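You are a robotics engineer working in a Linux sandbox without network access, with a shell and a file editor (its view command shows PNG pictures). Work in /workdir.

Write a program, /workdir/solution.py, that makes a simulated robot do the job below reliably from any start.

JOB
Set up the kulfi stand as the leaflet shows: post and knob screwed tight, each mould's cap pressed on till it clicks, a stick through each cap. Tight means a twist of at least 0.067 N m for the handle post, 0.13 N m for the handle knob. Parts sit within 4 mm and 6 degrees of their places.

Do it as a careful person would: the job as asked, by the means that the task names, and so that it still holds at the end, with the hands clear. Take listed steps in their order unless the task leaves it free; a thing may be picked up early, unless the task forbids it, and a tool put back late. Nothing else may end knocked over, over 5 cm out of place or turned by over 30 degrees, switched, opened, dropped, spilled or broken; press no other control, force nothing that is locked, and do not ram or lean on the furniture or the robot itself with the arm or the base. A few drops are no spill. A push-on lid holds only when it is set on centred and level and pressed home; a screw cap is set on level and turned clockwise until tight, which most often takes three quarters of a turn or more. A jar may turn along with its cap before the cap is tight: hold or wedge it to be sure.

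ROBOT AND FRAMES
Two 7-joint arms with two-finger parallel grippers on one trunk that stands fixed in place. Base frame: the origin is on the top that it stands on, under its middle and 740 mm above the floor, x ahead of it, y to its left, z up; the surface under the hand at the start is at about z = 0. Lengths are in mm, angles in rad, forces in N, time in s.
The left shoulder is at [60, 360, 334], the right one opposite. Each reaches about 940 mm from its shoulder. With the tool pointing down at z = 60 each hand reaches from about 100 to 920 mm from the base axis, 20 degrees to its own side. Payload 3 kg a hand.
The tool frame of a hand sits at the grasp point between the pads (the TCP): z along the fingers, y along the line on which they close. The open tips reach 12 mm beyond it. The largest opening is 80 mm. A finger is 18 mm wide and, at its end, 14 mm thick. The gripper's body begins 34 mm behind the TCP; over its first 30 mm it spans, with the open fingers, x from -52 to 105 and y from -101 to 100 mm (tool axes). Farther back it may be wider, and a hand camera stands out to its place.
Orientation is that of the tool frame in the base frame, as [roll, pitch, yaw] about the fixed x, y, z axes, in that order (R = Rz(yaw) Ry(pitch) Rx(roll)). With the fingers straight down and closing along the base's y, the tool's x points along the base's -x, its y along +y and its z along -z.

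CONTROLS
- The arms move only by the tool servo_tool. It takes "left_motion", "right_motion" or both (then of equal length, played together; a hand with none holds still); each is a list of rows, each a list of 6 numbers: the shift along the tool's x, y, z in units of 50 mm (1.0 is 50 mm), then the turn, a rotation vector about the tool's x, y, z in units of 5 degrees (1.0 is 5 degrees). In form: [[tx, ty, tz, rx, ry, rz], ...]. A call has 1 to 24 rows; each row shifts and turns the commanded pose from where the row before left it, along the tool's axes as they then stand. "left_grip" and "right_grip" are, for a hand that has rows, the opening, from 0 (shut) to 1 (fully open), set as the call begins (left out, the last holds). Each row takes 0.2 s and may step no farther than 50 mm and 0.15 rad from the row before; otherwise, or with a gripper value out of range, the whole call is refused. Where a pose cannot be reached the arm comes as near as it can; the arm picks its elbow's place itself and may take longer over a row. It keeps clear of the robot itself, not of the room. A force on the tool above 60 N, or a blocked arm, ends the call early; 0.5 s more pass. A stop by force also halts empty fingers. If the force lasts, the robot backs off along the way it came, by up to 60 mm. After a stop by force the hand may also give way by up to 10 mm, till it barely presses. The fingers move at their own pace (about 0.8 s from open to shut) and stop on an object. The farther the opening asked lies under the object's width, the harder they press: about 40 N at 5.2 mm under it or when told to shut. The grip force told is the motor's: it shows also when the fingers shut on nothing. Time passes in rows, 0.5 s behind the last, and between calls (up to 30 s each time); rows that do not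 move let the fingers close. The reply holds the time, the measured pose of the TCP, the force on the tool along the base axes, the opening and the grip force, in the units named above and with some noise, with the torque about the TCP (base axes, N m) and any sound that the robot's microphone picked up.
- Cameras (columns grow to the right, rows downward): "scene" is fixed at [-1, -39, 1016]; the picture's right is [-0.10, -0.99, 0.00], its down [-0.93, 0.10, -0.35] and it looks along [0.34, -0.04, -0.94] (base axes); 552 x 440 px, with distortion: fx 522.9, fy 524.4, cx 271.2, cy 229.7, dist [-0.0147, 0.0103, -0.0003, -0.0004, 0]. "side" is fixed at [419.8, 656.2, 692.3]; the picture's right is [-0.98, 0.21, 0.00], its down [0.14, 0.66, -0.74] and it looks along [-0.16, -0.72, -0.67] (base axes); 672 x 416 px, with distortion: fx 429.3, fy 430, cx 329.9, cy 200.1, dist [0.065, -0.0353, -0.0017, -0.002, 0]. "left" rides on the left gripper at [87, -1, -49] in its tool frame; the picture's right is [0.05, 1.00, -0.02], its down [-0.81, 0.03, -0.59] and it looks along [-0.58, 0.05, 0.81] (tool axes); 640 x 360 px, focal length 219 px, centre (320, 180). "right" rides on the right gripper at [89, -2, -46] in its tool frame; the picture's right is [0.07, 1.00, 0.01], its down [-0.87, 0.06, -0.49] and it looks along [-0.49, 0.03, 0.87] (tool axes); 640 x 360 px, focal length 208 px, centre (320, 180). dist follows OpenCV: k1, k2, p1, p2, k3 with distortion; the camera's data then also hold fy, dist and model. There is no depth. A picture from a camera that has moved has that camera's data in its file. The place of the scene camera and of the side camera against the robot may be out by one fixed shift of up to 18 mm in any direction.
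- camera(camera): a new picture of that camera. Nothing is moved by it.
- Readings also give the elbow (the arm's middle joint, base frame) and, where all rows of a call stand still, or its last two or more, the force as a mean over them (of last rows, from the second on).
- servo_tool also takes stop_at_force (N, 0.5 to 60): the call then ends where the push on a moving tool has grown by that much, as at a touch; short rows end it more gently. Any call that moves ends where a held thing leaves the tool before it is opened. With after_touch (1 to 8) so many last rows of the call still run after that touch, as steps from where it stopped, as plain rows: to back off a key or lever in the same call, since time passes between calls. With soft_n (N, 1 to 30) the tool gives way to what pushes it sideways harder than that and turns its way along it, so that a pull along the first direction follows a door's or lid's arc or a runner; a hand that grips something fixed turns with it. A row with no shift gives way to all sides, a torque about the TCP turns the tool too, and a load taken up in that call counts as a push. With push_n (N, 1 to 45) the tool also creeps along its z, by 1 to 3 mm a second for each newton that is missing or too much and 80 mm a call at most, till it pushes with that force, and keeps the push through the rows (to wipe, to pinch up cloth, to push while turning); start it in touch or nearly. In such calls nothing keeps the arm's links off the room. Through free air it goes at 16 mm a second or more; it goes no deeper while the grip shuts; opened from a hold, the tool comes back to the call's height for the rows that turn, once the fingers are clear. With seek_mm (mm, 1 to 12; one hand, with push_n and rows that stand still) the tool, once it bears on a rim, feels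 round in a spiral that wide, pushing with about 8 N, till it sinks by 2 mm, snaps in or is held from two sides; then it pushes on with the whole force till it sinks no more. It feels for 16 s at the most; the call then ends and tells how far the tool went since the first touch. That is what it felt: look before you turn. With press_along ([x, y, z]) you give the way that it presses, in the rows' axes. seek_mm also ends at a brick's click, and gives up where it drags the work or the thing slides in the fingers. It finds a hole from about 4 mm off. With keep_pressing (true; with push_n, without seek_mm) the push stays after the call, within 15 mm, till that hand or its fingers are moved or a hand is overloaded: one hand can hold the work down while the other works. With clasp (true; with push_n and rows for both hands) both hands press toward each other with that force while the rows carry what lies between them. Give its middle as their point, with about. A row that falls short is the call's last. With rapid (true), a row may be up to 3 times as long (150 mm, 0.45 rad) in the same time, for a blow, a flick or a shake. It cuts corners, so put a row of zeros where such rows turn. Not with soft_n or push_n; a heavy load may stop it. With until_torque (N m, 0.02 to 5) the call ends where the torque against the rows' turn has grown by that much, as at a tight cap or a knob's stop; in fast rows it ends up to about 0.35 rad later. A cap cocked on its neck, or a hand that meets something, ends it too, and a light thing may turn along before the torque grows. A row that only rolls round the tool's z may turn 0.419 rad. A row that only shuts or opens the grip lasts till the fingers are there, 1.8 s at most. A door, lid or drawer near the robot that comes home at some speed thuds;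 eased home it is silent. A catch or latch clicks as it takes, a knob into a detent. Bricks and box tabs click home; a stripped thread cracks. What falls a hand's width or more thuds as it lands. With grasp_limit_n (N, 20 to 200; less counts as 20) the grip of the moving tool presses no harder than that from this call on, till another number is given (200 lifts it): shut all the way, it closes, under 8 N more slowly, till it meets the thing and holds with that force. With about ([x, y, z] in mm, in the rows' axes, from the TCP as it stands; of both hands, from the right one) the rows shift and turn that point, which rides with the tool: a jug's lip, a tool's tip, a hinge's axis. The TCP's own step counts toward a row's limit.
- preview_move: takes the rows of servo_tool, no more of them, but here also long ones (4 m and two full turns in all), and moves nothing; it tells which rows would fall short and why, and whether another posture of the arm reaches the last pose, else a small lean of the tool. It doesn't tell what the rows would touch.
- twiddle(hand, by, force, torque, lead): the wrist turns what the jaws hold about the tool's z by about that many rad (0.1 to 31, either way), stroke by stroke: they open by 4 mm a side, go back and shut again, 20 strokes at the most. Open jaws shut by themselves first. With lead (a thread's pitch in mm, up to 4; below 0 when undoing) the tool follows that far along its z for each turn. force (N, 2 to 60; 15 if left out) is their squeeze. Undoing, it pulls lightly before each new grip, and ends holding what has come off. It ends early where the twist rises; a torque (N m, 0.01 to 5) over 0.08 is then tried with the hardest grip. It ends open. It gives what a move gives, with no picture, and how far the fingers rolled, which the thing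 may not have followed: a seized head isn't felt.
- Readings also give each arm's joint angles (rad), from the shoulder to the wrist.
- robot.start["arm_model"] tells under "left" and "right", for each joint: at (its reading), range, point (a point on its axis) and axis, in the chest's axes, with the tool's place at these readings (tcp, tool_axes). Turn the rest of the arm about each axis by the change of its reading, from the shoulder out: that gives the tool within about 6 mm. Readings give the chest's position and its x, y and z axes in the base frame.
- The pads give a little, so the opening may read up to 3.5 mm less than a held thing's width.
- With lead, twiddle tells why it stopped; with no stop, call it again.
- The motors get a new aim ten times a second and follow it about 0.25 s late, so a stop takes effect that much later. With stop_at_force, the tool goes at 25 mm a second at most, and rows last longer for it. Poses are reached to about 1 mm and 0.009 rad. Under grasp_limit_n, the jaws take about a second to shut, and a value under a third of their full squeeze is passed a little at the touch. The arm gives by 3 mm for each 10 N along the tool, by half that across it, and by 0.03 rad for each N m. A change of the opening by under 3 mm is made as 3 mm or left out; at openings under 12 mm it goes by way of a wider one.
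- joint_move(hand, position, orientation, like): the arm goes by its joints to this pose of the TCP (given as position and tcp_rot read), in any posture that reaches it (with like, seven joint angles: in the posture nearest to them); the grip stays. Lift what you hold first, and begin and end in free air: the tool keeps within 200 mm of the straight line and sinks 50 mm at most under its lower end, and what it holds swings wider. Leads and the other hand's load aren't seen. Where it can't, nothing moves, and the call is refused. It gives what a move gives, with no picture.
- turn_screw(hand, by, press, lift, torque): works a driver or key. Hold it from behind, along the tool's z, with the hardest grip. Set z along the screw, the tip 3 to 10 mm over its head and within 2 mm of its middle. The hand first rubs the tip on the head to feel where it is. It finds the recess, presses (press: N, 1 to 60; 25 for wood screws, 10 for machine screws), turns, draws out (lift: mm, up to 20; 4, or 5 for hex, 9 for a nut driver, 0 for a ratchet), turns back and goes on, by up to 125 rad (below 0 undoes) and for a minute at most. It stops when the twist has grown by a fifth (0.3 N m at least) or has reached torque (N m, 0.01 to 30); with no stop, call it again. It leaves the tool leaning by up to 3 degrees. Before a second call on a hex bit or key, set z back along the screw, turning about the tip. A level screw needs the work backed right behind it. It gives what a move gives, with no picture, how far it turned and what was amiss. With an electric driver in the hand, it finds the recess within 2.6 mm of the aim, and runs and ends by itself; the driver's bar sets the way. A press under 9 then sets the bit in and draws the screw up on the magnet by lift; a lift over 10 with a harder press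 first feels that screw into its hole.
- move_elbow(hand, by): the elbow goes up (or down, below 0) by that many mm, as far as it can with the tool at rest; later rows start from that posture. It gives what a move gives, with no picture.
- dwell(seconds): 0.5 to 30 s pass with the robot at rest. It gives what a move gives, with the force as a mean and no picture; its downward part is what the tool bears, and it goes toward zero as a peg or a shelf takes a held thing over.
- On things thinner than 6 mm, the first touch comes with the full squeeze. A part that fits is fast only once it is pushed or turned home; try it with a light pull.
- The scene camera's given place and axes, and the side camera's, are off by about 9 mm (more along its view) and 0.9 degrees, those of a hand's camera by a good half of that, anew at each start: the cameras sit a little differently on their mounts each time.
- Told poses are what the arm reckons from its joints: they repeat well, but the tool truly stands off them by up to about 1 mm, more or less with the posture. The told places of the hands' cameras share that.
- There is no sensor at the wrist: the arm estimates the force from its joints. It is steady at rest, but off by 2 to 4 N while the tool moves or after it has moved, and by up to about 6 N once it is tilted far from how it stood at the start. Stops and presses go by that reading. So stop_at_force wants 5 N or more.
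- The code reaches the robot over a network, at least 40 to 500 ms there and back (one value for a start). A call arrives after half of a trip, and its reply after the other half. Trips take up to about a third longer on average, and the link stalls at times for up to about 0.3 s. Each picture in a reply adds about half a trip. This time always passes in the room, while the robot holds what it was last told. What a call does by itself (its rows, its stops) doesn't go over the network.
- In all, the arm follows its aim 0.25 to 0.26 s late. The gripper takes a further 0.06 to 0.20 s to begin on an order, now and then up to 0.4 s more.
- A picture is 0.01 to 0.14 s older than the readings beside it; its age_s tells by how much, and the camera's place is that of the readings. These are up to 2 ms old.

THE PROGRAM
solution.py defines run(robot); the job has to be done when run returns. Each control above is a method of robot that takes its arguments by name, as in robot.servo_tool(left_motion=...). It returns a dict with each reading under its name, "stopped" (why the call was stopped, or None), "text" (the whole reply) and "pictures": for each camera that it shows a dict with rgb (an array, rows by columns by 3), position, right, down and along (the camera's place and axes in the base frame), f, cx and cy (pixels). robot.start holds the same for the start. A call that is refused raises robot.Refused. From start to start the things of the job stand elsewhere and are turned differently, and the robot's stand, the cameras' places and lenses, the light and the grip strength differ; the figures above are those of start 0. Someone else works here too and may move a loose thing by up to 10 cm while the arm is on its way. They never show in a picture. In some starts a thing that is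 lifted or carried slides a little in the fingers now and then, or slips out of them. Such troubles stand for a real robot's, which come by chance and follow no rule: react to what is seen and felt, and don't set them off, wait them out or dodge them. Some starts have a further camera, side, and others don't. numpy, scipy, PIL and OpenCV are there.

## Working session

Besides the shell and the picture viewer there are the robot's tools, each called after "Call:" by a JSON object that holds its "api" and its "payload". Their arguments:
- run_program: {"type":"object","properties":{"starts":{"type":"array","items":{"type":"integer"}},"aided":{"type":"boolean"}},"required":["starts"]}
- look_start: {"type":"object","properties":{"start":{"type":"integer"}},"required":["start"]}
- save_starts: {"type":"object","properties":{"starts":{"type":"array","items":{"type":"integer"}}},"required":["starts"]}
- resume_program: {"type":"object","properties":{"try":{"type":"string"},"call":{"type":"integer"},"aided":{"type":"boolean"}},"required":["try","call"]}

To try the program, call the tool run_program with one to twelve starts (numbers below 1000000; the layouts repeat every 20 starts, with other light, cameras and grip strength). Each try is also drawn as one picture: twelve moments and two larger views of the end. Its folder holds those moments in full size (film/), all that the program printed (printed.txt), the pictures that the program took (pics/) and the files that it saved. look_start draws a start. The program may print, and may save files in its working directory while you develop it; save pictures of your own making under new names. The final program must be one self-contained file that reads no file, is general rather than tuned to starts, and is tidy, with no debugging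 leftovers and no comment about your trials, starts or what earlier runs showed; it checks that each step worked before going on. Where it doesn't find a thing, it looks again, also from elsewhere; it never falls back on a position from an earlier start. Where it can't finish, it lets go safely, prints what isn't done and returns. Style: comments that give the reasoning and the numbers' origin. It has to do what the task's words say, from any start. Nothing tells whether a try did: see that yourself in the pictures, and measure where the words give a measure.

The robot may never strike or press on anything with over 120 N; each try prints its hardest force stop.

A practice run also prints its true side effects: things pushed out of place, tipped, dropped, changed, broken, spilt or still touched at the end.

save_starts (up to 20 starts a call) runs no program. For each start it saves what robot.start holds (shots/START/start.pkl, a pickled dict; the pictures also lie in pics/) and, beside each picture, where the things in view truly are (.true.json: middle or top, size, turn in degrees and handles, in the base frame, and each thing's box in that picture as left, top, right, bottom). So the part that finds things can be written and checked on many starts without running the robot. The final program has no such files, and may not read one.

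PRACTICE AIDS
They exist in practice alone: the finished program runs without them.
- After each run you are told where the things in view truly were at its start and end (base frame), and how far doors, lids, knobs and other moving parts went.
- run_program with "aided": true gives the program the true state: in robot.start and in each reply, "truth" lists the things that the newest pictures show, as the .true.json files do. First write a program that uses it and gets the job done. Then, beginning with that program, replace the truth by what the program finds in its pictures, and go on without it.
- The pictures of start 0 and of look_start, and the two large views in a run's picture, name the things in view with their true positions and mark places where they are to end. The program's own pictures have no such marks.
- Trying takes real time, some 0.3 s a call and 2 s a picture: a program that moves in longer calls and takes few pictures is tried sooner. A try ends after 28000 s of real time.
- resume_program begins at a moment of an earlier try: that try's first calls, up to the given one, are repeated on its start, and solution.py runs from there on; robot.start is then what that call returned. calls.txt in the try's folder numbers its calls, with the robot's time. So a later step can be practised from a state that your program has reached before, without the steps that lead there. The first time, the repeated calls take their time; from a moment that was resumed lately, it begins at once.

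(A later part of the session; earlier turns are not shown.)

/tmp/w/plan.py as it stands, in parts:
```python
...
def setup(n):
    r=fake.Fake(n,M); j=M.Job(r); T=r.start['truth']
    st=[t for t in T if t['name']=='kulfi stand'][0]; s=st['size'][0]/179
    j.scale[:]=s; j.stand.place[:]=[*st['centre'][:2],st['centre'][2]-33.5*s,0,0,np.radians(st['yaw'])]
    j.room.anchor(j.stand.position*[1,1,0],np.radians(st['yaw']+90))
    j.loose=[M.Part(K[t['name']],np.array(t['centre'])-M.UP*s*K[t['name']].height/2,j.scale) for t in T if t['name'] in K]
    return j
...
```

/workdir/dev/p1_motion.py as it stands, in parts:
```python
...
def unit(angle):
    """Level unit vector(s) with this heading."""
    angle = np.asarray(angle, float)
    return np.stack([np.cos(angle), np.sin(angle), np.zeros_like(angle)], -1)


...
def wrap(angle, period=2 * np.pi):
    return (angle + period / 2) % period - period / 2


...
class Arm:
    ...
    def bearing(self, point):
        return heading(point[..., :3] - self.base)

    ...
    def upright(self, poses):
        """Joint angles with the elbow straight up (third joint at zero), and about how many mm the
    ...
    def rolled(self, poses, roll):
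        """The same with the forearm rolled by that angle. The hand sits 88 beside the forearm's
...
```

```bash
cd /tmp/w; ls -t | head -12; cat $(ls -t *.py | grep -v lib.py | head -2); cat why.py
```

```text
st.py
p3_job.py
p2_vision.py
p1_motion.py
t.py
flow.npy
lib.py
b.txt
a.txt
t2.py
exp.py
plan3.py
import pickle,glob,json,numpy as np
np.set_printoptions(precision=0,suppress=True,linewidth=200)
for d in sorted(glob.glob('/workdir/shots/*'),key=lambda d:int(d.split('/')[-1])):
    n=int(d.split('/')[-1])
    if not (n<20 or n>=120): continue
    s=pickle.load(open(d+'/start.pkl','rb'))
    T=[t for f in glob.glob(d+'/pics/*.true.json') for t in json.load(open(f))['things'] if t['name']=='kulfi stand']
    print(n,np.array(s['left_position']),np.round(s['left_tcp_rot'][2],1),np.array(s['right_position']),np.round(s['right_tcp_rot'][2],1),np.array(s['pictures']['scene']['position']),np.array(T[0]['centre']) if T else None, round(T[0]['yaw']+90) if T else '', 'side' in s['pictures'])


# ---- the job -------------------------------------------------------------------------------

# Heights at the kit's middle size. `grip`: of the TCP over the part's foot. `entry` and `home`:
# of its foot over the counter, where it can first touch the stand and where it belongs.
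# `lean` is the one preferred; it takes the hand's body away from the knob.
Handling = namedtuple("Handling", "count grip entry home lean")
HANDLING = {POST: Handling(1, 66, 67, 56, 0.0), KNOB: Handling(1, 21, 142, 132, 0.0),
            MOULD: Handling(6, 82, 56, 8.5, 0.45), CAP: Handling(6, 13, 93.5, 85, 0.45),
            STICK: Handling(6, 120, 103, 12.3, 0.3)}
TIGHT = {POST: 0.067, KNOB: 0.13}   # N m, from the task
LOOSE_FIT = {POST: 5.5, KNOB: 3.0}  # how far they slip over their studs before the thread takes
BOARD = 8                           # thickness of the boards that most parts stand on
LEANS = (-0.45, -0.3, -0.15, 0.0, 0.1, 0.2, 0.3, 0.45, 0.6, 0.7, 0.8, 0.9, 1.0)
EYE, SIGHT = np.array([88, 0, -47]), 0.45  # a hand's camera, and the angle from the tool's z of its picture's upper middle
TOUCH = 7                           # N; the force reading wanders by up to 4 N on the move
# Views (turn from the arm's bearing, lean, distance) so unlike that they show how a camera sits.
CALIBRATION_VIEWS = ((0, 0.6, 210), (1.3, 0.25, 210), (0, 0, 220), (-1.3, 0.35, 210), (-2.5, 0.25, 210), (-1, 0.45, 290))


class Job:
    def __init__(self, robot):
        self.robot, self.room = robot, Room()
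        self.arms = self.left, self.right = Arm(robot, "left", self.room), Arm(robot, "right", self.room)
        self.scale = np.ones(1)
        self.stand = Part(STAND, np.zeros(3), self.scale)
        self.loose = []    # parts seen on the counter
        self.fitted = {}   # parts on the stand, by (kind, seat)
        self.plans = {}    # placings already worked out
        self.failures = [] # (arm, place) of attempts to take a part that have failed
        self.searched = {} # how many parts of a kind were missing after the last full search
        self.bumps = []    # columns where the fingers met something that the pictures didn't show

    @property
    def counter(self):
        return self.stand.position[2]

    def level(self, height):
        return self.counter + self.scale[0] * height

    def free_seats(self, kind):
        return [seat for seat in range(HANDLING[kind].count) if (kind, seat) not in self.fitted]

    def travel_height(self, arm):
        """Fingertips or load pass 15 over the knob, which at 157 is the highest thing of the kit."""
        hanging = np.linalg.norm(arm.held.place[:3]) + 3 if arm.held else 0
        return self.level(157) + max(hanging, 18) + 15

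    def obstacles(self, but=None):
        parts = [part for part in (self.stand, *self.loose, *self.fitted.values()) if part is not but]
        # The robot keeps its hand about 90 from the axis of an arm's base; a cloth lies in the corner.
        fixed = [[*arm.base[:2], 88, 400] for arm in self.arms] + [[*self.room.place(330, -460)[:2], 100, 60]]
        return [column for part in parts for column in part.columns()] + fixed + Room.MAST + self.bumps

    # ---- looking ---------------------------------------------------------------------------

    def use(self, arm):
        for other in self.arms:
            if other is not arm and not other.parked:
                self.park(other)

    def park(self, arm):
        """Takes the whole arm 460 from the stand; nearer, the robot keeps the other hand off it."""
        poses = arm.eased(np.array([[*(arm.base + reach * unit(yaw))[:2], 300, yaw, 0.2] for reach in (300, 440, 580)
                                    for yaw in arm.side * np.arange(-0.6, 1.3, 0.2)]))
        poses = poses[arm.upright(poses)[1] > -2]
        away = np.min([span(arm.base + share * (poses[:, :3] - arm.base) - self.stand.position) + 150 * (1 - share)
                       for share in (0.33, 0.66, 1)], 0)
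        self.reach_any(arm, poses[np.argsort(0.05 * span(poses - arm.pose) - np.minimum(away, 460))])
        arm.parked = True

    def reach_any(self, arm, poses):
        for pose, in spaced([(pose,) for pose in poses], 45):
            try:
                return arm.travel(pose, self.travel_height(arm), None if arm.held else 80)
            except NoWay:
                continue
        raise NoWay(f"the {arm.name} arm has no way there")

    def view(self, arm):
        """A picture in which the load, if there is one, is measured and then blanked out."""
        view, part = arm.view(), arm.held
        if part:
            if part.kind in (MOULD, CAP, STICK):
                # Between the pads it can slide along x and z and swing about y.
                fit([view], [part], [(part.place, [2, 0.5, 2, 0.005, 0.03, 0.005])], (10, 4, 2))
            rims = [circle(part.kind.width / 2 + 1.5, height, 12)[0] for height in (-2, part.kind.height)]
            view.hide(part.at(np.concatenate(rims)))
        return view

    def look(self, arm, point, eye, earlier=(), turns=(-1.6, -0.8, 0, 0.8, 1.6), leans=(0, 0.3, 0.55)):
        """A picture with the point in its upper middle, clear of the fingers, from as near the
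        wanted `eye` as the arm can go and not from where `earlier` ones were taken; or None."""
        eyes = grid(eye, 240, 30)
        poses = np.concatenate([np.c_[eyes, arm.bearing(eyes) + arm.side * turn, np.full(len(eyes), lean)]
                                for turn in turns for lean in leans])
        axes = tool_axes(poses)
        poses[:, :3] -= axes @ EYE
        poses[:, 2] = np.maximum(poses[:, 2], self.travel_height(arm))
        eyes = poses[:, :3] + axes @ EYE
        x, y, z = np.einsum("ni,nij->jn", point - eyes, axes)
        down, aside = np.arctan2(-x, z) - SIGHT, y / np.hypot(x, z)
        costs = span(eyes - eye) + 500 * down ** 2 + 100 * aside ** 2
        costs += 15 * np.abs(poses[:, 3] - arm.bearing(poses)) + 10 * np.abs(poses[:, 3] - arm.pose[3])
        for view in earlier:
            costs += 3 * np.maximum(80 - span(eyes - view.eye), 0)
        order = np.argsort(costs)
        poses = poses[order[(np.abs(down[order]) < 0.35) & (np.abs(aside[order]) < 0.7)]]
        try:
            self.reach_any(arm, poses[arm.upright(poses)[1] > 3])
        except NoWay:
            return None
        return self.view(arm)

    def look_round(self, arm, point, eyes=((-80, 75), (-80, -75), (45, 0))):
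        """The eyes lie ahead and left of the point. Sticks stand in a row from left to right,
        and would hide each other from an eye in line with it."""
        views = []
        for ahead, left in eyes:
            view = self.look(arm, point, point * [1, 1, 0] + self.room.axes @ [ahead, left, 290], views)
            views += [view] if view else []
        return views

    def find_stand(self):
        """The scene camera tells where to look, within about 30; a hand's camera has to agree."""
        start = self.robot.start["pictures"]
        yaw = counter_heading([View(start[name], np.zeros(6)) for name in ("scene", "left", "right")])
        feet = grid(np.array([300, 0, -5]), 300, 4)
        feet, picture = feet[np.abs(feet[:, 0] - 300) < 160], start["scene"]
        for arm in (self.right, self.left) * 3:
            guess = find_empty_stand(View(picture, np.zeros(6)), feet, np.radians(range(0, 60, 10)), (0.95, 1, 1.05), 3)
            self.stand.place[:] = guess.place
            self.room.anchor(guess.position, yaw)
            self.use(arm)
            if self.sight_stand(arm):
                return self.room.anchor(self.stand.position * [1, 1, 0], yaw)
            self.park(arm)
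            feet, picture = feet[span(feet - guess.position) > 60], self.robot.camera(camera="scene")["pictures"]["scene"]
        raise Trouble("the stand was not found")

    def sight_stand(self, arm):
        view = self.look(arm, self.stand.at(50 * UP), self.stand.at(280 * UP))
        for reach in (45, 130) if view else ():
            seen = find_empty_stand(view, grid(self.stand.position, reach, 3), np.radians(range(0, 60, 5)),
                                    np.linspace(0.9, 1.1, 6), 2.5)
            if seen.likeness > STAND.least:
                self.stand.place[:], self.scale[:] = seen.place, seen.scale
                return True
        return False

    def calibrate(self, arm):
        """A hand's camera sits some 5 mm and half a degree off its told place. Things that stand
        still must stay put whichever way the hand is turned, and that gives the correction."""
        stand, mount_spread = self.stand, [6, 6, 6, 0.01, 0.01, 0.01]
        self.use(arm)
        arm.mount[:] = 0
        if not self.sight_stand(arm):
            raise Trouble("the stand was not found")
        hub, views, matches = stand.at(50 * UP), [], []
        for turn, lean, distance in CALIBRATION_VIEWS:
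            back = -tool_axes(np.array([0, 0, 0, arm.bearing(hub) + arm.side * turn, lean - SIGHT]))[:, 2]
            view = self.look(arm, hub, hub + distance * back, turns=[turn], leans=[lean])
            if not view:
                continue
            views.append(view)
            seen = find_empty_stand(view, grid(stand.position, 28, 2), stand.place[5] + np.linspace(-0.04, 0.04, 3),
                                    self.scale + np.linspace(-0.04, 0.04, 5), 2)
            fit([view], [seen], [(seen.place, [3, 3, 10, 0, 0, 0.03])], (3, 2))
            matches.append(match(view, seen, 2)._replace(part=stand))
        free = [(arm.mount, mount_spread), (stand.place, [20, 20, 10, 0, 0, 0.1]), (self.scale, 0.05)]
        adjust(matches, [(array, array.copy(), spread) for array, spread in free], 2)
        if len(views) < 4 or min(likeness([view], stand, stand.position[None], 2)[0] for view in views) < 0.8 * STAND.least:
            raise Trouble("the pictures of the stand don't agree")
        # Highlights wander on the stand; the plain edges of moulds and caps make it exact.
        side = self.room.place(0, arm.side * 240) + self.counter * UP
        more = views + self.look_round(arm, side, ((-90, 95), (-90, -95), (80, 0)))
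        self.note(more, side, 480, (MOULD, CAP))
        marks = [part for part in self.loose if part.kind in (MOULD, CAP)]
        fit(more, marks if len(marks) > 3 else marks + [stand], [(arm.mount, mount_spread)]
            + [(part.place, [5, 5, 5, 0.05 * (part.kind is CAP), 0.05 * (part.kind is CAP), 0]) for part in marks], (3, 2, 2))
        fit(views, [stand], free[1:], (2, 2, 2))
        self.loose = []

    def wanted(self, kind):
        """How many parts of this kind should still be on the counter."""
        return len(self.free_seats(kind)) - sum(arm.held.kind is kind for arm in self.arms if arm.held)

    def ground(self, middle, reach, step):
        """Places where a part may stand. The leaflet shows printed parts, and the robot has round
        things of its own, so these are left out."""
        feet = grid([*middle[:2], self.counter], reach, step, (0, BOARD))
        taken = [self.stand.columns()[0]] + [[*arm.base[:2], 85, 400] for arm in self.arms]
        return feet[(self.room.gap(feet) > 0) & (gap_to_columns(feet, taken) > 0)]

    def note(self, views, middle, reach, kinds=tuple(HANDLING)):
        """Renews what is known of the loose parts round this place."""
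        for kind in kinds:
            parts = spot(views, kind, self.scale, self.ground(middle, reach, 2.5)) if self.wanted(kind) else []
            for old in (part for part in self.loose if part.kind is kind):
                same = [new for new in parts if span(new.position - old.position) < 12]
                if same and same[0].likeness > 0.85 * old.likeness:
                    continue
                # A poorer sighting doesn't replace a better one, and only a good look shows that it is gone.
                if in_sight(views, old) < 1.9 or still_there(views, old):
                    parts = [part for part in parts if part not in same] + [old]
            parts.sort(key=lambda part: -part.likeness)
            self.loose = [part for part in self.loose if part.kind is not kind] + parts[:self.wanted(kind)]

    def survey(self, arm, middle):
        self.use(arm)
        views = self.look_round(arm, middle)
        if len(views) < 2:
            raise NoWay(f"the {arm.name} hand can't look there")
        self.note(views, middle, 230)
        return views

    def search(self, kind):
        """Looks over the counter, patch by patch, till all parts of this kind are plainly seen."""
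        def missing():
            return self.wanted(kind) - sum(part.kind is kind and part.likeness > kind.least + 0.1 for part in self.loose)
        side = -1 if kind in (CAP, STICK) else 1
        for left in side * np.array([250, 420, 60, -250]):
            for ahead in (-40, -190, 110) if kind in TIGHT else (110, -40, -190):
                if missing() <= min(self.searched.get(kind, 0), max(self.wanted(kind) - 1, 0)):
                    return
                middle = self.room.place(ahead, left) + UP * kind.height / 2
                try:
                    self.survey(self.left if left > 0 else self.right, middle)
                except NoWay:
                    continue
        self.searched[kind] = missing()

    def marks(self):
        """What shows of the stand and of the parts on it."""
        tops = [self.fitted.get((CAP, seat)) or self.fitted.get((MOULD, seat)) for seat in range(6)]
        tops = [part for part in tops if part]
        return tops if len(tops) > 2 else tops + [self.stand]

    def track_stand(self, views):
        """Finds the stand anew, and tells how far its seats have moved."""
        stand, before, place = self.stand, self.stand.at(SEATS), self.stand.place.copy()
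        for reach, step, turns in ((4, 2, range(-30, 30, 2)), (130, 3.5, range(-44, 45, 4))):
            if views and align(views, stand, self.marks(), grid(place[:3], reach, step), place[5] + np.radians(turns)) > 1:
                fit(views, self.marks(), [(stand.place, [3, 3, 0, 0, 0, 0.05])], (4, 2, 2))
                return span(stand.at(SEATS) - before).max()
        stand.place[:] = place
        raise Trouble("the stand is not to be seen")
< truncated lines 269-410 >
...sition, arm.hover(pose, part.at(UP * kind.height)[2] - pose[2] + 22)
        arm.travel(hover, self.travel_height(arm), part.width + 12)
        view = arm.view()
        if not still_there([view], part):
            raise Trouble(f"a {kind.name} is no longer where it was")
        refine(views + [view], part)
        pose, hover = shifted([pose, hover], part.position - expected)
        arm.settle(hover)
        if arm.move(pose, 6, rest=1, stop_at_force=TOUCH) and \
                arm.pose[2] > min(pose[2] + 6, part.position[2] + self.highest_grip(kind, pose[4])):
            self.bumps += [[*(arm.position + side * arm.axes[:, 1] * (arm.opening / 2 + 7))[:2], 7, arm.pose[2] - 8]
                           for side in (-1, 1)]
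            raise Trouble(f"the hand met something beside a {kind.name}")
        arm.grip(0)
        if not holds(arm, part.width):
            raise Trouble(f"the grip missed a {kind.name}")
        self.loose.remove(part)
        arm.held, arm.source, self.bumps = part.held_by(arm), arm.pose, []
        # The flat pads centre the part between them and square it to their faces.
        arm.held.place[1] = 0
        arm.held.rest_axes = tool_axes(np.array([0, 0, 0, 0, upright_lean(arm.held)])).T
        arm.move(hover if kind in (KNOB, CAP) else shifted(arm.pose, up=28), 12)
        return arm

    def bring(self, arm):
        """Carries the load to just over a free seat; returns the seat and the pose that seats it."""
        part, kind = arm.held, arm.held.kind
        self.use(arm)
        arm.rise(self.travel_height(arm))
        choice = self.choose_seat(arm, kind, self.placings(arm, kind, upright_lean(part)))
        if not choice:
            self.turn_stand(arm, kind)
            raise Trouble("no free seat was within reach")
        seat, pose = choice

        def seated():
            home = np.array([0, 0, 0, pose[3], upright_lean(part)])
            foot = self.stand.position + self.stand.axes @ self.seat_foot(kind, seat)
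            return shifted(home, foot - tool_axes(home) @ part.place[:3])

        def check():
            known = self.stand.place.copy()
            if self.track_stand([self.view(arm)]) > 3:
                self.inspect(arm)
                raise Trouble("the stand has been moved")
            if self.stand in self.marks():
                # One slanting picture of the bare, shiny stand is worth less than two from above.
                self.stand.place[:] = known

        high = shifted(seated(), up=self.level(163) - self.level(HANDLING[kind].home))
        arm.travel(high, self.travel_height(arm))
        arm.straighten()
        check()
        over = self.scale[0] * (HANDLING[kind].entry - HANDLING[kind].home)
        arm.move(shifted(seated(), up=over + 14), 25, rest=1)
        check()
        arm.settle(shifted(seated(), up=over + 8))
        return seat, seated()

    def lower(self, arm, home, beyond=4.0):
        """Goes down till something bears, the last 6 mm slowly; tells how far over `home` that was."""
        slow = shifted(home, up=6)
        way = line(slow, shifted(home, up=-beyond), 2)
        arm.play(np.r_[line(arm.aim, slow, 5), way] if arm.aim[2] > slow[2] else way, stop_at_force=TOUCH)
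        return arm.pose[2] - home[2]

    def let_go(self, arm):
        """Opens only a little, for the neighbours stand close, and draws straight up."""
        arm.grip(release_opening(arm.opening))
        arm.held = None
        arm.move(shifted(arm.pose, up=45), 15)

    def start_thread(self, arm, home):
        """Slips post or knob over its stud and gives it a first turn, so that it stays there."""
        kind = arm.held.kind
        stud_top = self.scale[0] * (HANDLING[kind].entry - HANDLING[kind].home)
        slipped = shifted(home, up=stud_top - self.scale[0] * LOOSE_FIT[kind])
        enough, heights = 0.6 * LOOSE_FIT[kind], []
        sideways = tool_axes(home)[:, 1]
        for shift in [0, 5 * sideways, 0, *(2 * unit(np.arange(6) * np.pi / 3))]:
            if heights:
                arm.move(shifted(arm.pose, up=10))
                arm.settle(shifted(slipped, shift, up=arm.pose[2] - slipped[2]))
            heights.append(self.lower(arm, shifted(slipped, shift), 8))
            # If it has slid in the fingers, a touch beside the hole tells where the stud's top is.
            if heights[-1] < (LOOSE_FIT[kind] if len(heights) < 3 else heights[1]) - enough:
                arm.move(shifted(arm.pose, up=-2, turn=-0.9), turn=0.08, pressing=True)
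                arm.move(shifted(arm.aim, up=2))
                return self.let_go(arm)
        raise Trouble(f"the {kind.name} did not find its stud")

    def press_cap(self, arm, home):
        """The arm gives about 1 mm to 2 N, so each step past the touch adds some 8 N."""
        arm.heard = ""
        if self.lower(arm, home, 3) > 6:
            raise Trouble("a cap met the mould's rim")
        touch = arm.aim
        for depth in (5, 9, 13):
            arm.move(shifted(touch, up=-depth), 2, rest=2, pressing=True)
            if "snap" in arm.heard:
                break
        arm.move(shifted(touch, up=min(arm.pose[2] - touch[2], 0)), 4)
        self.let_go(arm)

    def push_cap(self, arm, home):
        """For a cap too stiff for the pads' friction: the shut fingertips push on its boss."""
        boss = shifted(home, up=self.level(HANDLING[CAP].home + CAP.height) + self.grip_height(CAP, home[4]) - 2 - home[2])
        arm.settle(shifted(boss, up=20))
        arm.grip(0)
        self.lower(arm, boss)
        touch, rest = arm.aim, arm.push
        while "snap" not in arm.heard and arm.push - rest < 42 and touch[2] - arm.aim[2] < 26:
            arm.move(shifted(arm.aim, up=-3), 2, rest=2, pressing=True)
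        arm.move(shifted(touch, up=30), 8)

    def add(self, kind):
        """Puts one more part of this kind on the stand, and sees that it sits where it belongs."""
        arm = next((arm for arm in self.arms if arm.held), None) or self.take(kind)
        seat, home = self.bring(arm)
        if kind in TIGHT:
            self.start_thread(arm, home)
        elif kind is CAP:
            self.press_cap(arm, home)
            if "snap" not in arm.heard:
                self.push_cap(arm, home)
            if "snap" not in arm.heard:
                print("A cap did not click.")
        else:
            if self.lower(arm, home, 8) > 6:
                raise Trouble(f"a {kind.name} did not go in")
            self.let_go(arm)
        foot = self.seat_foot(kind, seat)
        part = self.fitted[kind, seat] = Part(STICK_END if kind is STICK else kind, foot, self.scale, self.stand)
        views = self.inspect(arm)
        if kind not in TIGHT:
            refine(views, part, 2)
            if part.likeness < part.kind.least or np.linalg.norm(part.place[:3] - foot) > 4:
                print(f"a {kind.name} does not sit in its place", part.likeness, part.place[:3] - foot)
        return part, foot

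    # ---- screwing --------------------------------------------------------------------------

    def over_handle(self, kind):
        """Brings a free hand, open and upright, round post or knob. Returns the arm, the pose from
        which it can turn farthest clockwise, and how far that is."""
        for arm in sorted((arm for arm in self.arms if not arm.held), key=lambda arm: arm.parked):
            point = self.stand.at(UP * (HANDLING[kind].home + HANDLING[kind].grip + 2))
            yaws = self.stances(arm, point, 0.0, 50, self.obstacles(self.fitted[kind, 0]), 60)[0][:, 3]
            yaws = max(np.split(yaws, np.flatnonzero(np.diff(yaws) > 0.2) + 1), key=len)[1:-1]
            if len(yaws) < 12:
                continue
            if arm.parked:
                self.use(arm)
                self.inspect(arm)
            pose = np.array([*self.stand.position[:2], point[2], yaws[-1], 0])
            arm.travel(shifted(pose, up=50), self.travel_height(arm), self.scale[0] * kind.width + 16)
            arm.settle(shifted(pose, up=45))
            if arm.move(pose, 6, rest=1, stop_at_force=TOUCH):
                raise Trouble(f"the fingers met the {kind.name}")
            for stroke in np.arange(min(yaws[-1] - yaws[0], 4.7), 0.6, -0.6):
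                if arm.robot_can_follow(line(pose, shifted(pose, up=-8, turn=-stroke), turn=0.2)):
                    arm.settle(pose, pressing=False)
                    arm.aim, arm.aim_axes = pose, tool_axes(pose)
                    return arm, pose, stroke
            arm.move(shifted(pose, up=50))
        raise NoWay(f"no hand can turn the {kind.name}")

    def tighten(self, kind):
        """Screws the part down in strokes. Left alone the stand spins along at under 0.1 N m, so the
        hand also presses it on the counter: 8 mm of the arm's give are 15 N, which hold 0.4 N m.
        That it slips beyond this spares the thread."""
        arm, pose, stroke = self.over_handle(kind)
        opening, depth, turned = self.scale[0] * kind.width + 12, 6, 0.0

        def turn(by, pace, readings, **stop):
            """One stroke. The twist read after letting go is the joint's own friction."""
            arm.grip(0, pressing=True)
            if not holds(arm, self.scale[0] * kind.width):
                raise Trouble(f"the {kind.name} is not on its stud")
            arm.move(shifted(pose, up=-depth), 4, pressing=True)
            stopped = arm.move(shifted(pose, up=-depth, turn=-by), turn=pace, pressing=True, **stop)
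            twist, yaw = arm.mean_twist(readings), arm.aim[3]
            arm.move(shifted(arm.aim, up=pose[2] - arm.aim[2]), 8, pressing=True)
            arm.grip(opening, pressing=True)
            twist -= arm.mean_twist(readings)
            arm.move(np.array([*pose[:3], yaw, 0]), pressing=True)
            arm.move(pose, turn=0.38, pressing=True)
            return stopped, twist, pose[3] - yaw

        # Either thread takes about six turns at the most.
        while turned < 11 * 2 * np.pi:
            stopped, twist, by = turn(stroke, 0.2, 1, until_torque=0.3)
            turned += max(by, 2)
            if stopped or twist > 0.15:
                # The reading is good to about 0.04 N m; twice that is the margin.
                if turn(0.3, 0.03, 4)[1] > TIGHT[kind] + 0.08:
                    arm.move(shifted(pose, up=50))
                    self.inspect(arm)
                    return
                depth = min(depth + 2, 14)
        raise Trouble(f"the {kind.name} does not get tight")

    def turn_stand(self, server, kind):
        """Turns the stand by its knob till a free seat is on the far side from that arm, where
        every lean suits it. Clockwise keeps the knob tight."""
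        if kind in TIGHT:
            return
        seats = heading(self.stand.at(SEATS[self.free_seats(kind)]) - self.stand.position)
        angle = np.min((seats - server.bearing(self.stand.position) - 0.5) % (2 * np.pi)) + 0.5
        arm, pose, stroke = self.over_handle(KNOB)
        turned = shifted(pose, turn=-min(stroke, angle))
        arm.grip(0, pressing=True)
        arm.move(turned, turn=0.1, rest=1, pressing=True)
        self.stand.place[5] += turned[3] - pose[3]
        self.let_go(arm)
        self.inspect(arm)

    # ---- the whole -------------------------------------------------------------------------

    def recover(self):
        """Gets the working hand up into free air, with its load if it still has it."""
        for arm in self.arms:
            if arm.parked:
                continue
            arm.relax()
            if arm.held and not holds(arm, arm.held.width):
                arm.held = None
            if not arm.held and arm.squeeze > 5:
                arm.grip(release_opening(arm.opening))
            arm.rise(self.travel_height(arm))

    def persist(self, step, *arguments, attempts=8):
        for left in reversed(range(attempts)):
            try:
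                return step(*arguments)
            except (Trouble, self.robot.Refused) as trouble:
                self.recover()
                if not left:
                    raise
                print(f"Trying again: {trouble}")

    def assemble(self):
        self.find_stand()
        for arm in (self.right, self.left):
            self.persist(self.calibrate, arm, attempts=3)
        for kind in HANDLING:
            while self.free_seats(kind):
                self.persist(self.add, kind)
            if kind in TIGHT:
                self.persist(self.tighten, kind, attempts=3)

    def withdraw(self):
        for arm in self.arms:
            if not arm.parked:
                self.park(arm)


def release_opening(width):
    """Under 12 mm the gripper opens by way of a wider opening."""
    return max(width + 6, 14)


def holds(arm, width):
    """The pads give, so the opening reads up to 3.5 under a thing's width."""
    return max(width - 5, 1.5) < arm.opening < width + 3


def still_there(views, part):
    return likeness(views, part, grid(part.position, 2, 1)).max() > 0.7 * part.kind.least


def upright_lean(held):
    """The lean at which the hand holds this load upright."""
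    axis = held.holder.axes.T @ held.axes[:, 2]
    return np.arctan2(axis[0], -axis[2])


def spaced(options, apart=20, most=24):
    """The first options (..., pose) that aren't nearly the same as one before them."""
    kept = []
    for option in options:
        if all(np.abs((option[-1] - other[-1]) / [apart, apart, apart, 0.2, 0.05]).max() > 1 for other in kept):
            kept.append(option)
            if len(kept) == most:
                break
    return kept


def darkness_beside(views, part, yaws):
    """How much darker than the rest of its surroundings it is where the fingers would come down.
    What is in their way down there is dark: the edge of a board or base plate, an empty socket."""
    def ground(yaws):
        patch = np.array([[x, y * (part.width / 2 + out)] for x in (-12, 0, 12) for y in (-1, 1) for out in (7, 15, 22)])
        points = part.position + patch[:, :1] * unit(yaws)[:, None] + patch[:, 1:] * unit(yaws + np.pi / 2)[:, None]
        colours = np.ma.masked_invalid([view.colour(view.pixels(points)) for view in views])
        return colours.mean(0).filled(colours.mean())
    pale = np.percentile(ground(np.arange(12) * np.pi / 12), 75, axis=(0, 1))
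    return np.clip(2.5 * (0.85 - (ground(yaws) / pale).min(-1)), 0, 1).mean(1)


def run(robot):
    job = Job(robot)
    try:
        job.assemble()
    except Trouble as trouble:
        print("Not done:", trouble)
    job.withdraw()
def why_follow(arm,way):
    q=arm.joints[None]; m=min(0,arm.room_gap(q)[0]-3)
    for k,p in enumerate(way):
        q,re=arm.solve(q,p[None])
        if not re[0] or arm.to_limit(q)[0]<0 or arm.room_gap(q)[0]<m:
            c,r=arm.balls(q); b=np.argmin(arm.room.gap(c)[0]-r)
            return f'fails {k}/{len(way)} {p.round(2)} q{q[0].round(2)} gap{arm.room_gap(q)[0]:.0f} ball{b}{c[0,b].round()}'
    return 'follow ok'
```

```bash
cd /workdir/dev; python3 stat.py 032 | sed 's/  */ /g' | cut -c1-520
```

```text
start40 slides | twist [0.25, 0.46] | low p-0.5..-0.5 k0.3..0.3 m0.7..1.6 c-0.4..0.6 s-3.6..-2.0 | off m[0.7 0.6 0.1]0.89 c[0.6 1.6 2.1]0.77 s[2.6 1.7 2.5]0.31 | lean p0.3 k0.9 m0.6 c0.8 s0.3 | loose s[0.6 0.6 2.6]
start41 slides | twist [0.22, 0.32] | low p-1.6..-1.6 k-3.7..-3.7 m0.1..0.8 c-1.7..-1.7 | off m[0.8 0.8 1.2]0.87 c[0.1 0.3 1.9]0.82 | lean p0.3 k0.3 m0.5 c0.7 | loose
start42 slides 672cap[-0.8 -0.5 -2.5 -3.3] | twist [0.25, 0.44] | low p-0.8..-0.8 k-3.9..-3.9 m0.6..1.8 c-1.9..0.4 s-3.8..-2.6 | off m[0.4 0.9 1.5]0.85 c[0.6 1.3 2.9]0.86 s[2. 1.8 3.7]0.67 | lean p0.7 k0.9 m0.7 c0.7 s0.3 | loose s[0.8 1.3 2.7]
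start43 slides | twist [0.01, 0.48, 0.01, 0.94] | low p-1.6..-1.6 k-2.9..-2.9 m0.2..1.1 | off m[0.5 0.4 1. ]0.9 | lean p-0.0 k0.8 m0.6 | loose
start44 slides | twist [0.38, 0.52] | low p-1.9..-1.9 k-3.6..-3.6 m-0.3..1.1 c-1.0..0.2 | off m[1.1 0.8 0.9]0.88 c[0.7 1.4 1.7]0.82 | lean p0.8 k1.0 m0.6 c0.9 | loose
start45 slides | twist [] | low | off | lean | loose
start48 slides 465mould[ 1.1 -0.2 -3.1 -1. ] 1071stick[-2.6 0.4 -0.8 -1.6] | twist [0.43, -0.06, 0.77] | low p-2.5..-2.5 k2.8..4.7 m0.1..2.7 c0.7..1.9 s-2.2..-1.7 | off m[1.5 1. 0.9]0.86 c[0.6 1.8 0.9]0.85 s[1.8 2.8 2.2]0.64 | lean p0.2 k0.4 m0.7 c0.8 s0.7 | loose
start49 slides | twist [0.09, 0.29, 0.15, 0.06, -0.09, 0.21] | low p-2.1..-2.1 k-2.9..-2.9 m-0.3..1.3 c-1.7..-0.7 s-4.1..-1.2 | off m[0.9 0.3 1.1]0.86 c[1.2 1.4 2. ]0.84 s[1.5 1.2 3.1]0.58 | lean p0.7 k0.2 m0.5 c0.8 s0.3 | loose s[0.5 0.6 2.9]
start50 slides 1335stick[2.8 0.2 2.1 0. ] 1347stick[2.7 0.6 1.8 0.2] 1360stick[2.8 0.6 1.6 0.9] 1372stick[3.3 0.7 1.6 1.4] 1382stick[3.3 0.9 1.5 1.5] 1392stick[3.1 0.8 1.4 1.8] | twist [0.28, -0.11, -0.2, 0.6] | low p-2.2..-2.2 k-2.9..-2.9 m-0.3..1.8 c-0.2..1.9 s-1.0..16.1 | off m[0.7 0.7 1.5]0.86 c[1.8 1.1 1.6]0.8 s[0.9 1.2 4. ]0.63 | lean p0.4 k0.7 m0.6 c0.7 s0.3 | loose
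start52 slides | twist [] | low | off | lean | loose
start53 slides | twist [] | low | off | lean | loose
start66 slides | twist [0.15] | low p-1.5..-1.5 | off | lean p0.9 | loose
```

```bash
cd /workdir/dev; ./build >/dev/null; cd /tmp/w; rm -f p1_motion.py p2_vision.py p3_job.py; cat > t.py <<'E'
from plan import *
j=setup(11)
for arm in j.arms:
    rng=np.random.default_rng(0); N=3000
    b=rng.uniform(-2.2,2.2,N); P=np.c_[arm.base+rng.uniform(100,330,N)[:,None]*M.unit(b)+rng.uniform(10,140,N)[:,None]*M.UP,b+rng.uniform(-3.4,3.4,N),rng.uniform(-.45,1,N)]
    for nm,(q,s) in (('up',arm.upright(P)),('ro',arm.rolled(P,rng.uniform(1.1,2.7,N)*rng.choice([-1,1],N)))):
        g=s>0; q=q[g]; p=P[g]; sd=arm.side
        for f,l in (('b+q7',arm.bearing(p)+sd*q[:,6]),('b+q7+q5',arm.bearing(p)+sd*(q[:,6]+q[:,4])),('-q1+q7+q5',sd*(q[:,6]+q[:,4]-q[:,0])),('b+q7+.7q5',arm.bearing(p)+sd*(q[:,6]+.7*q[:,4]))):
            print(arm.name,nm,g.sum(),f,np.percentile(np.abs(M.wrap(p[:,3]-l)),[50,99,100]))
E
python3 t.py
```

```text
left up 396 b+q7 [0.45 1.64 1.81]
left up 396 b+q7+q5 [0.08 0.5  0.6 ]
left up 396 -q1+q7+q5 [0.03 0.15 0.17]
left up 396 b+q7+.7q5 [0.17 0.78 0.93]
left ro 421 b+q7 [1.92 3.04 3.13]
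left ro 421 b+q7+q5 [0.28 1.39 1.56]
left ro 421 -q1+q7+q5 [0.87 1.92 2.19]
left ro 421 b+q7+.7q5 [0.44 1.48 1.82]
right up 169 b+q7 [0.48 1.66 1.81]
right up 169 b+q7+q5 [0.08 0.51 0.59]
right up 169 -q1+q7+q5 [0.03 0.16 0.17]
right up 169 b+q7+.7q5 [0.19 0.82 0.93]
right ro 175 b+q7 [2.03 3.05 3.13]
right ro 175 b+q7+q5 [0.25 1.02 1.04]
right ro 175 -q1+q7+q5 [0.75 1.98 2.33]
right ro 175 b+q7+.7q5 [0.44 1.39 1.43]
```

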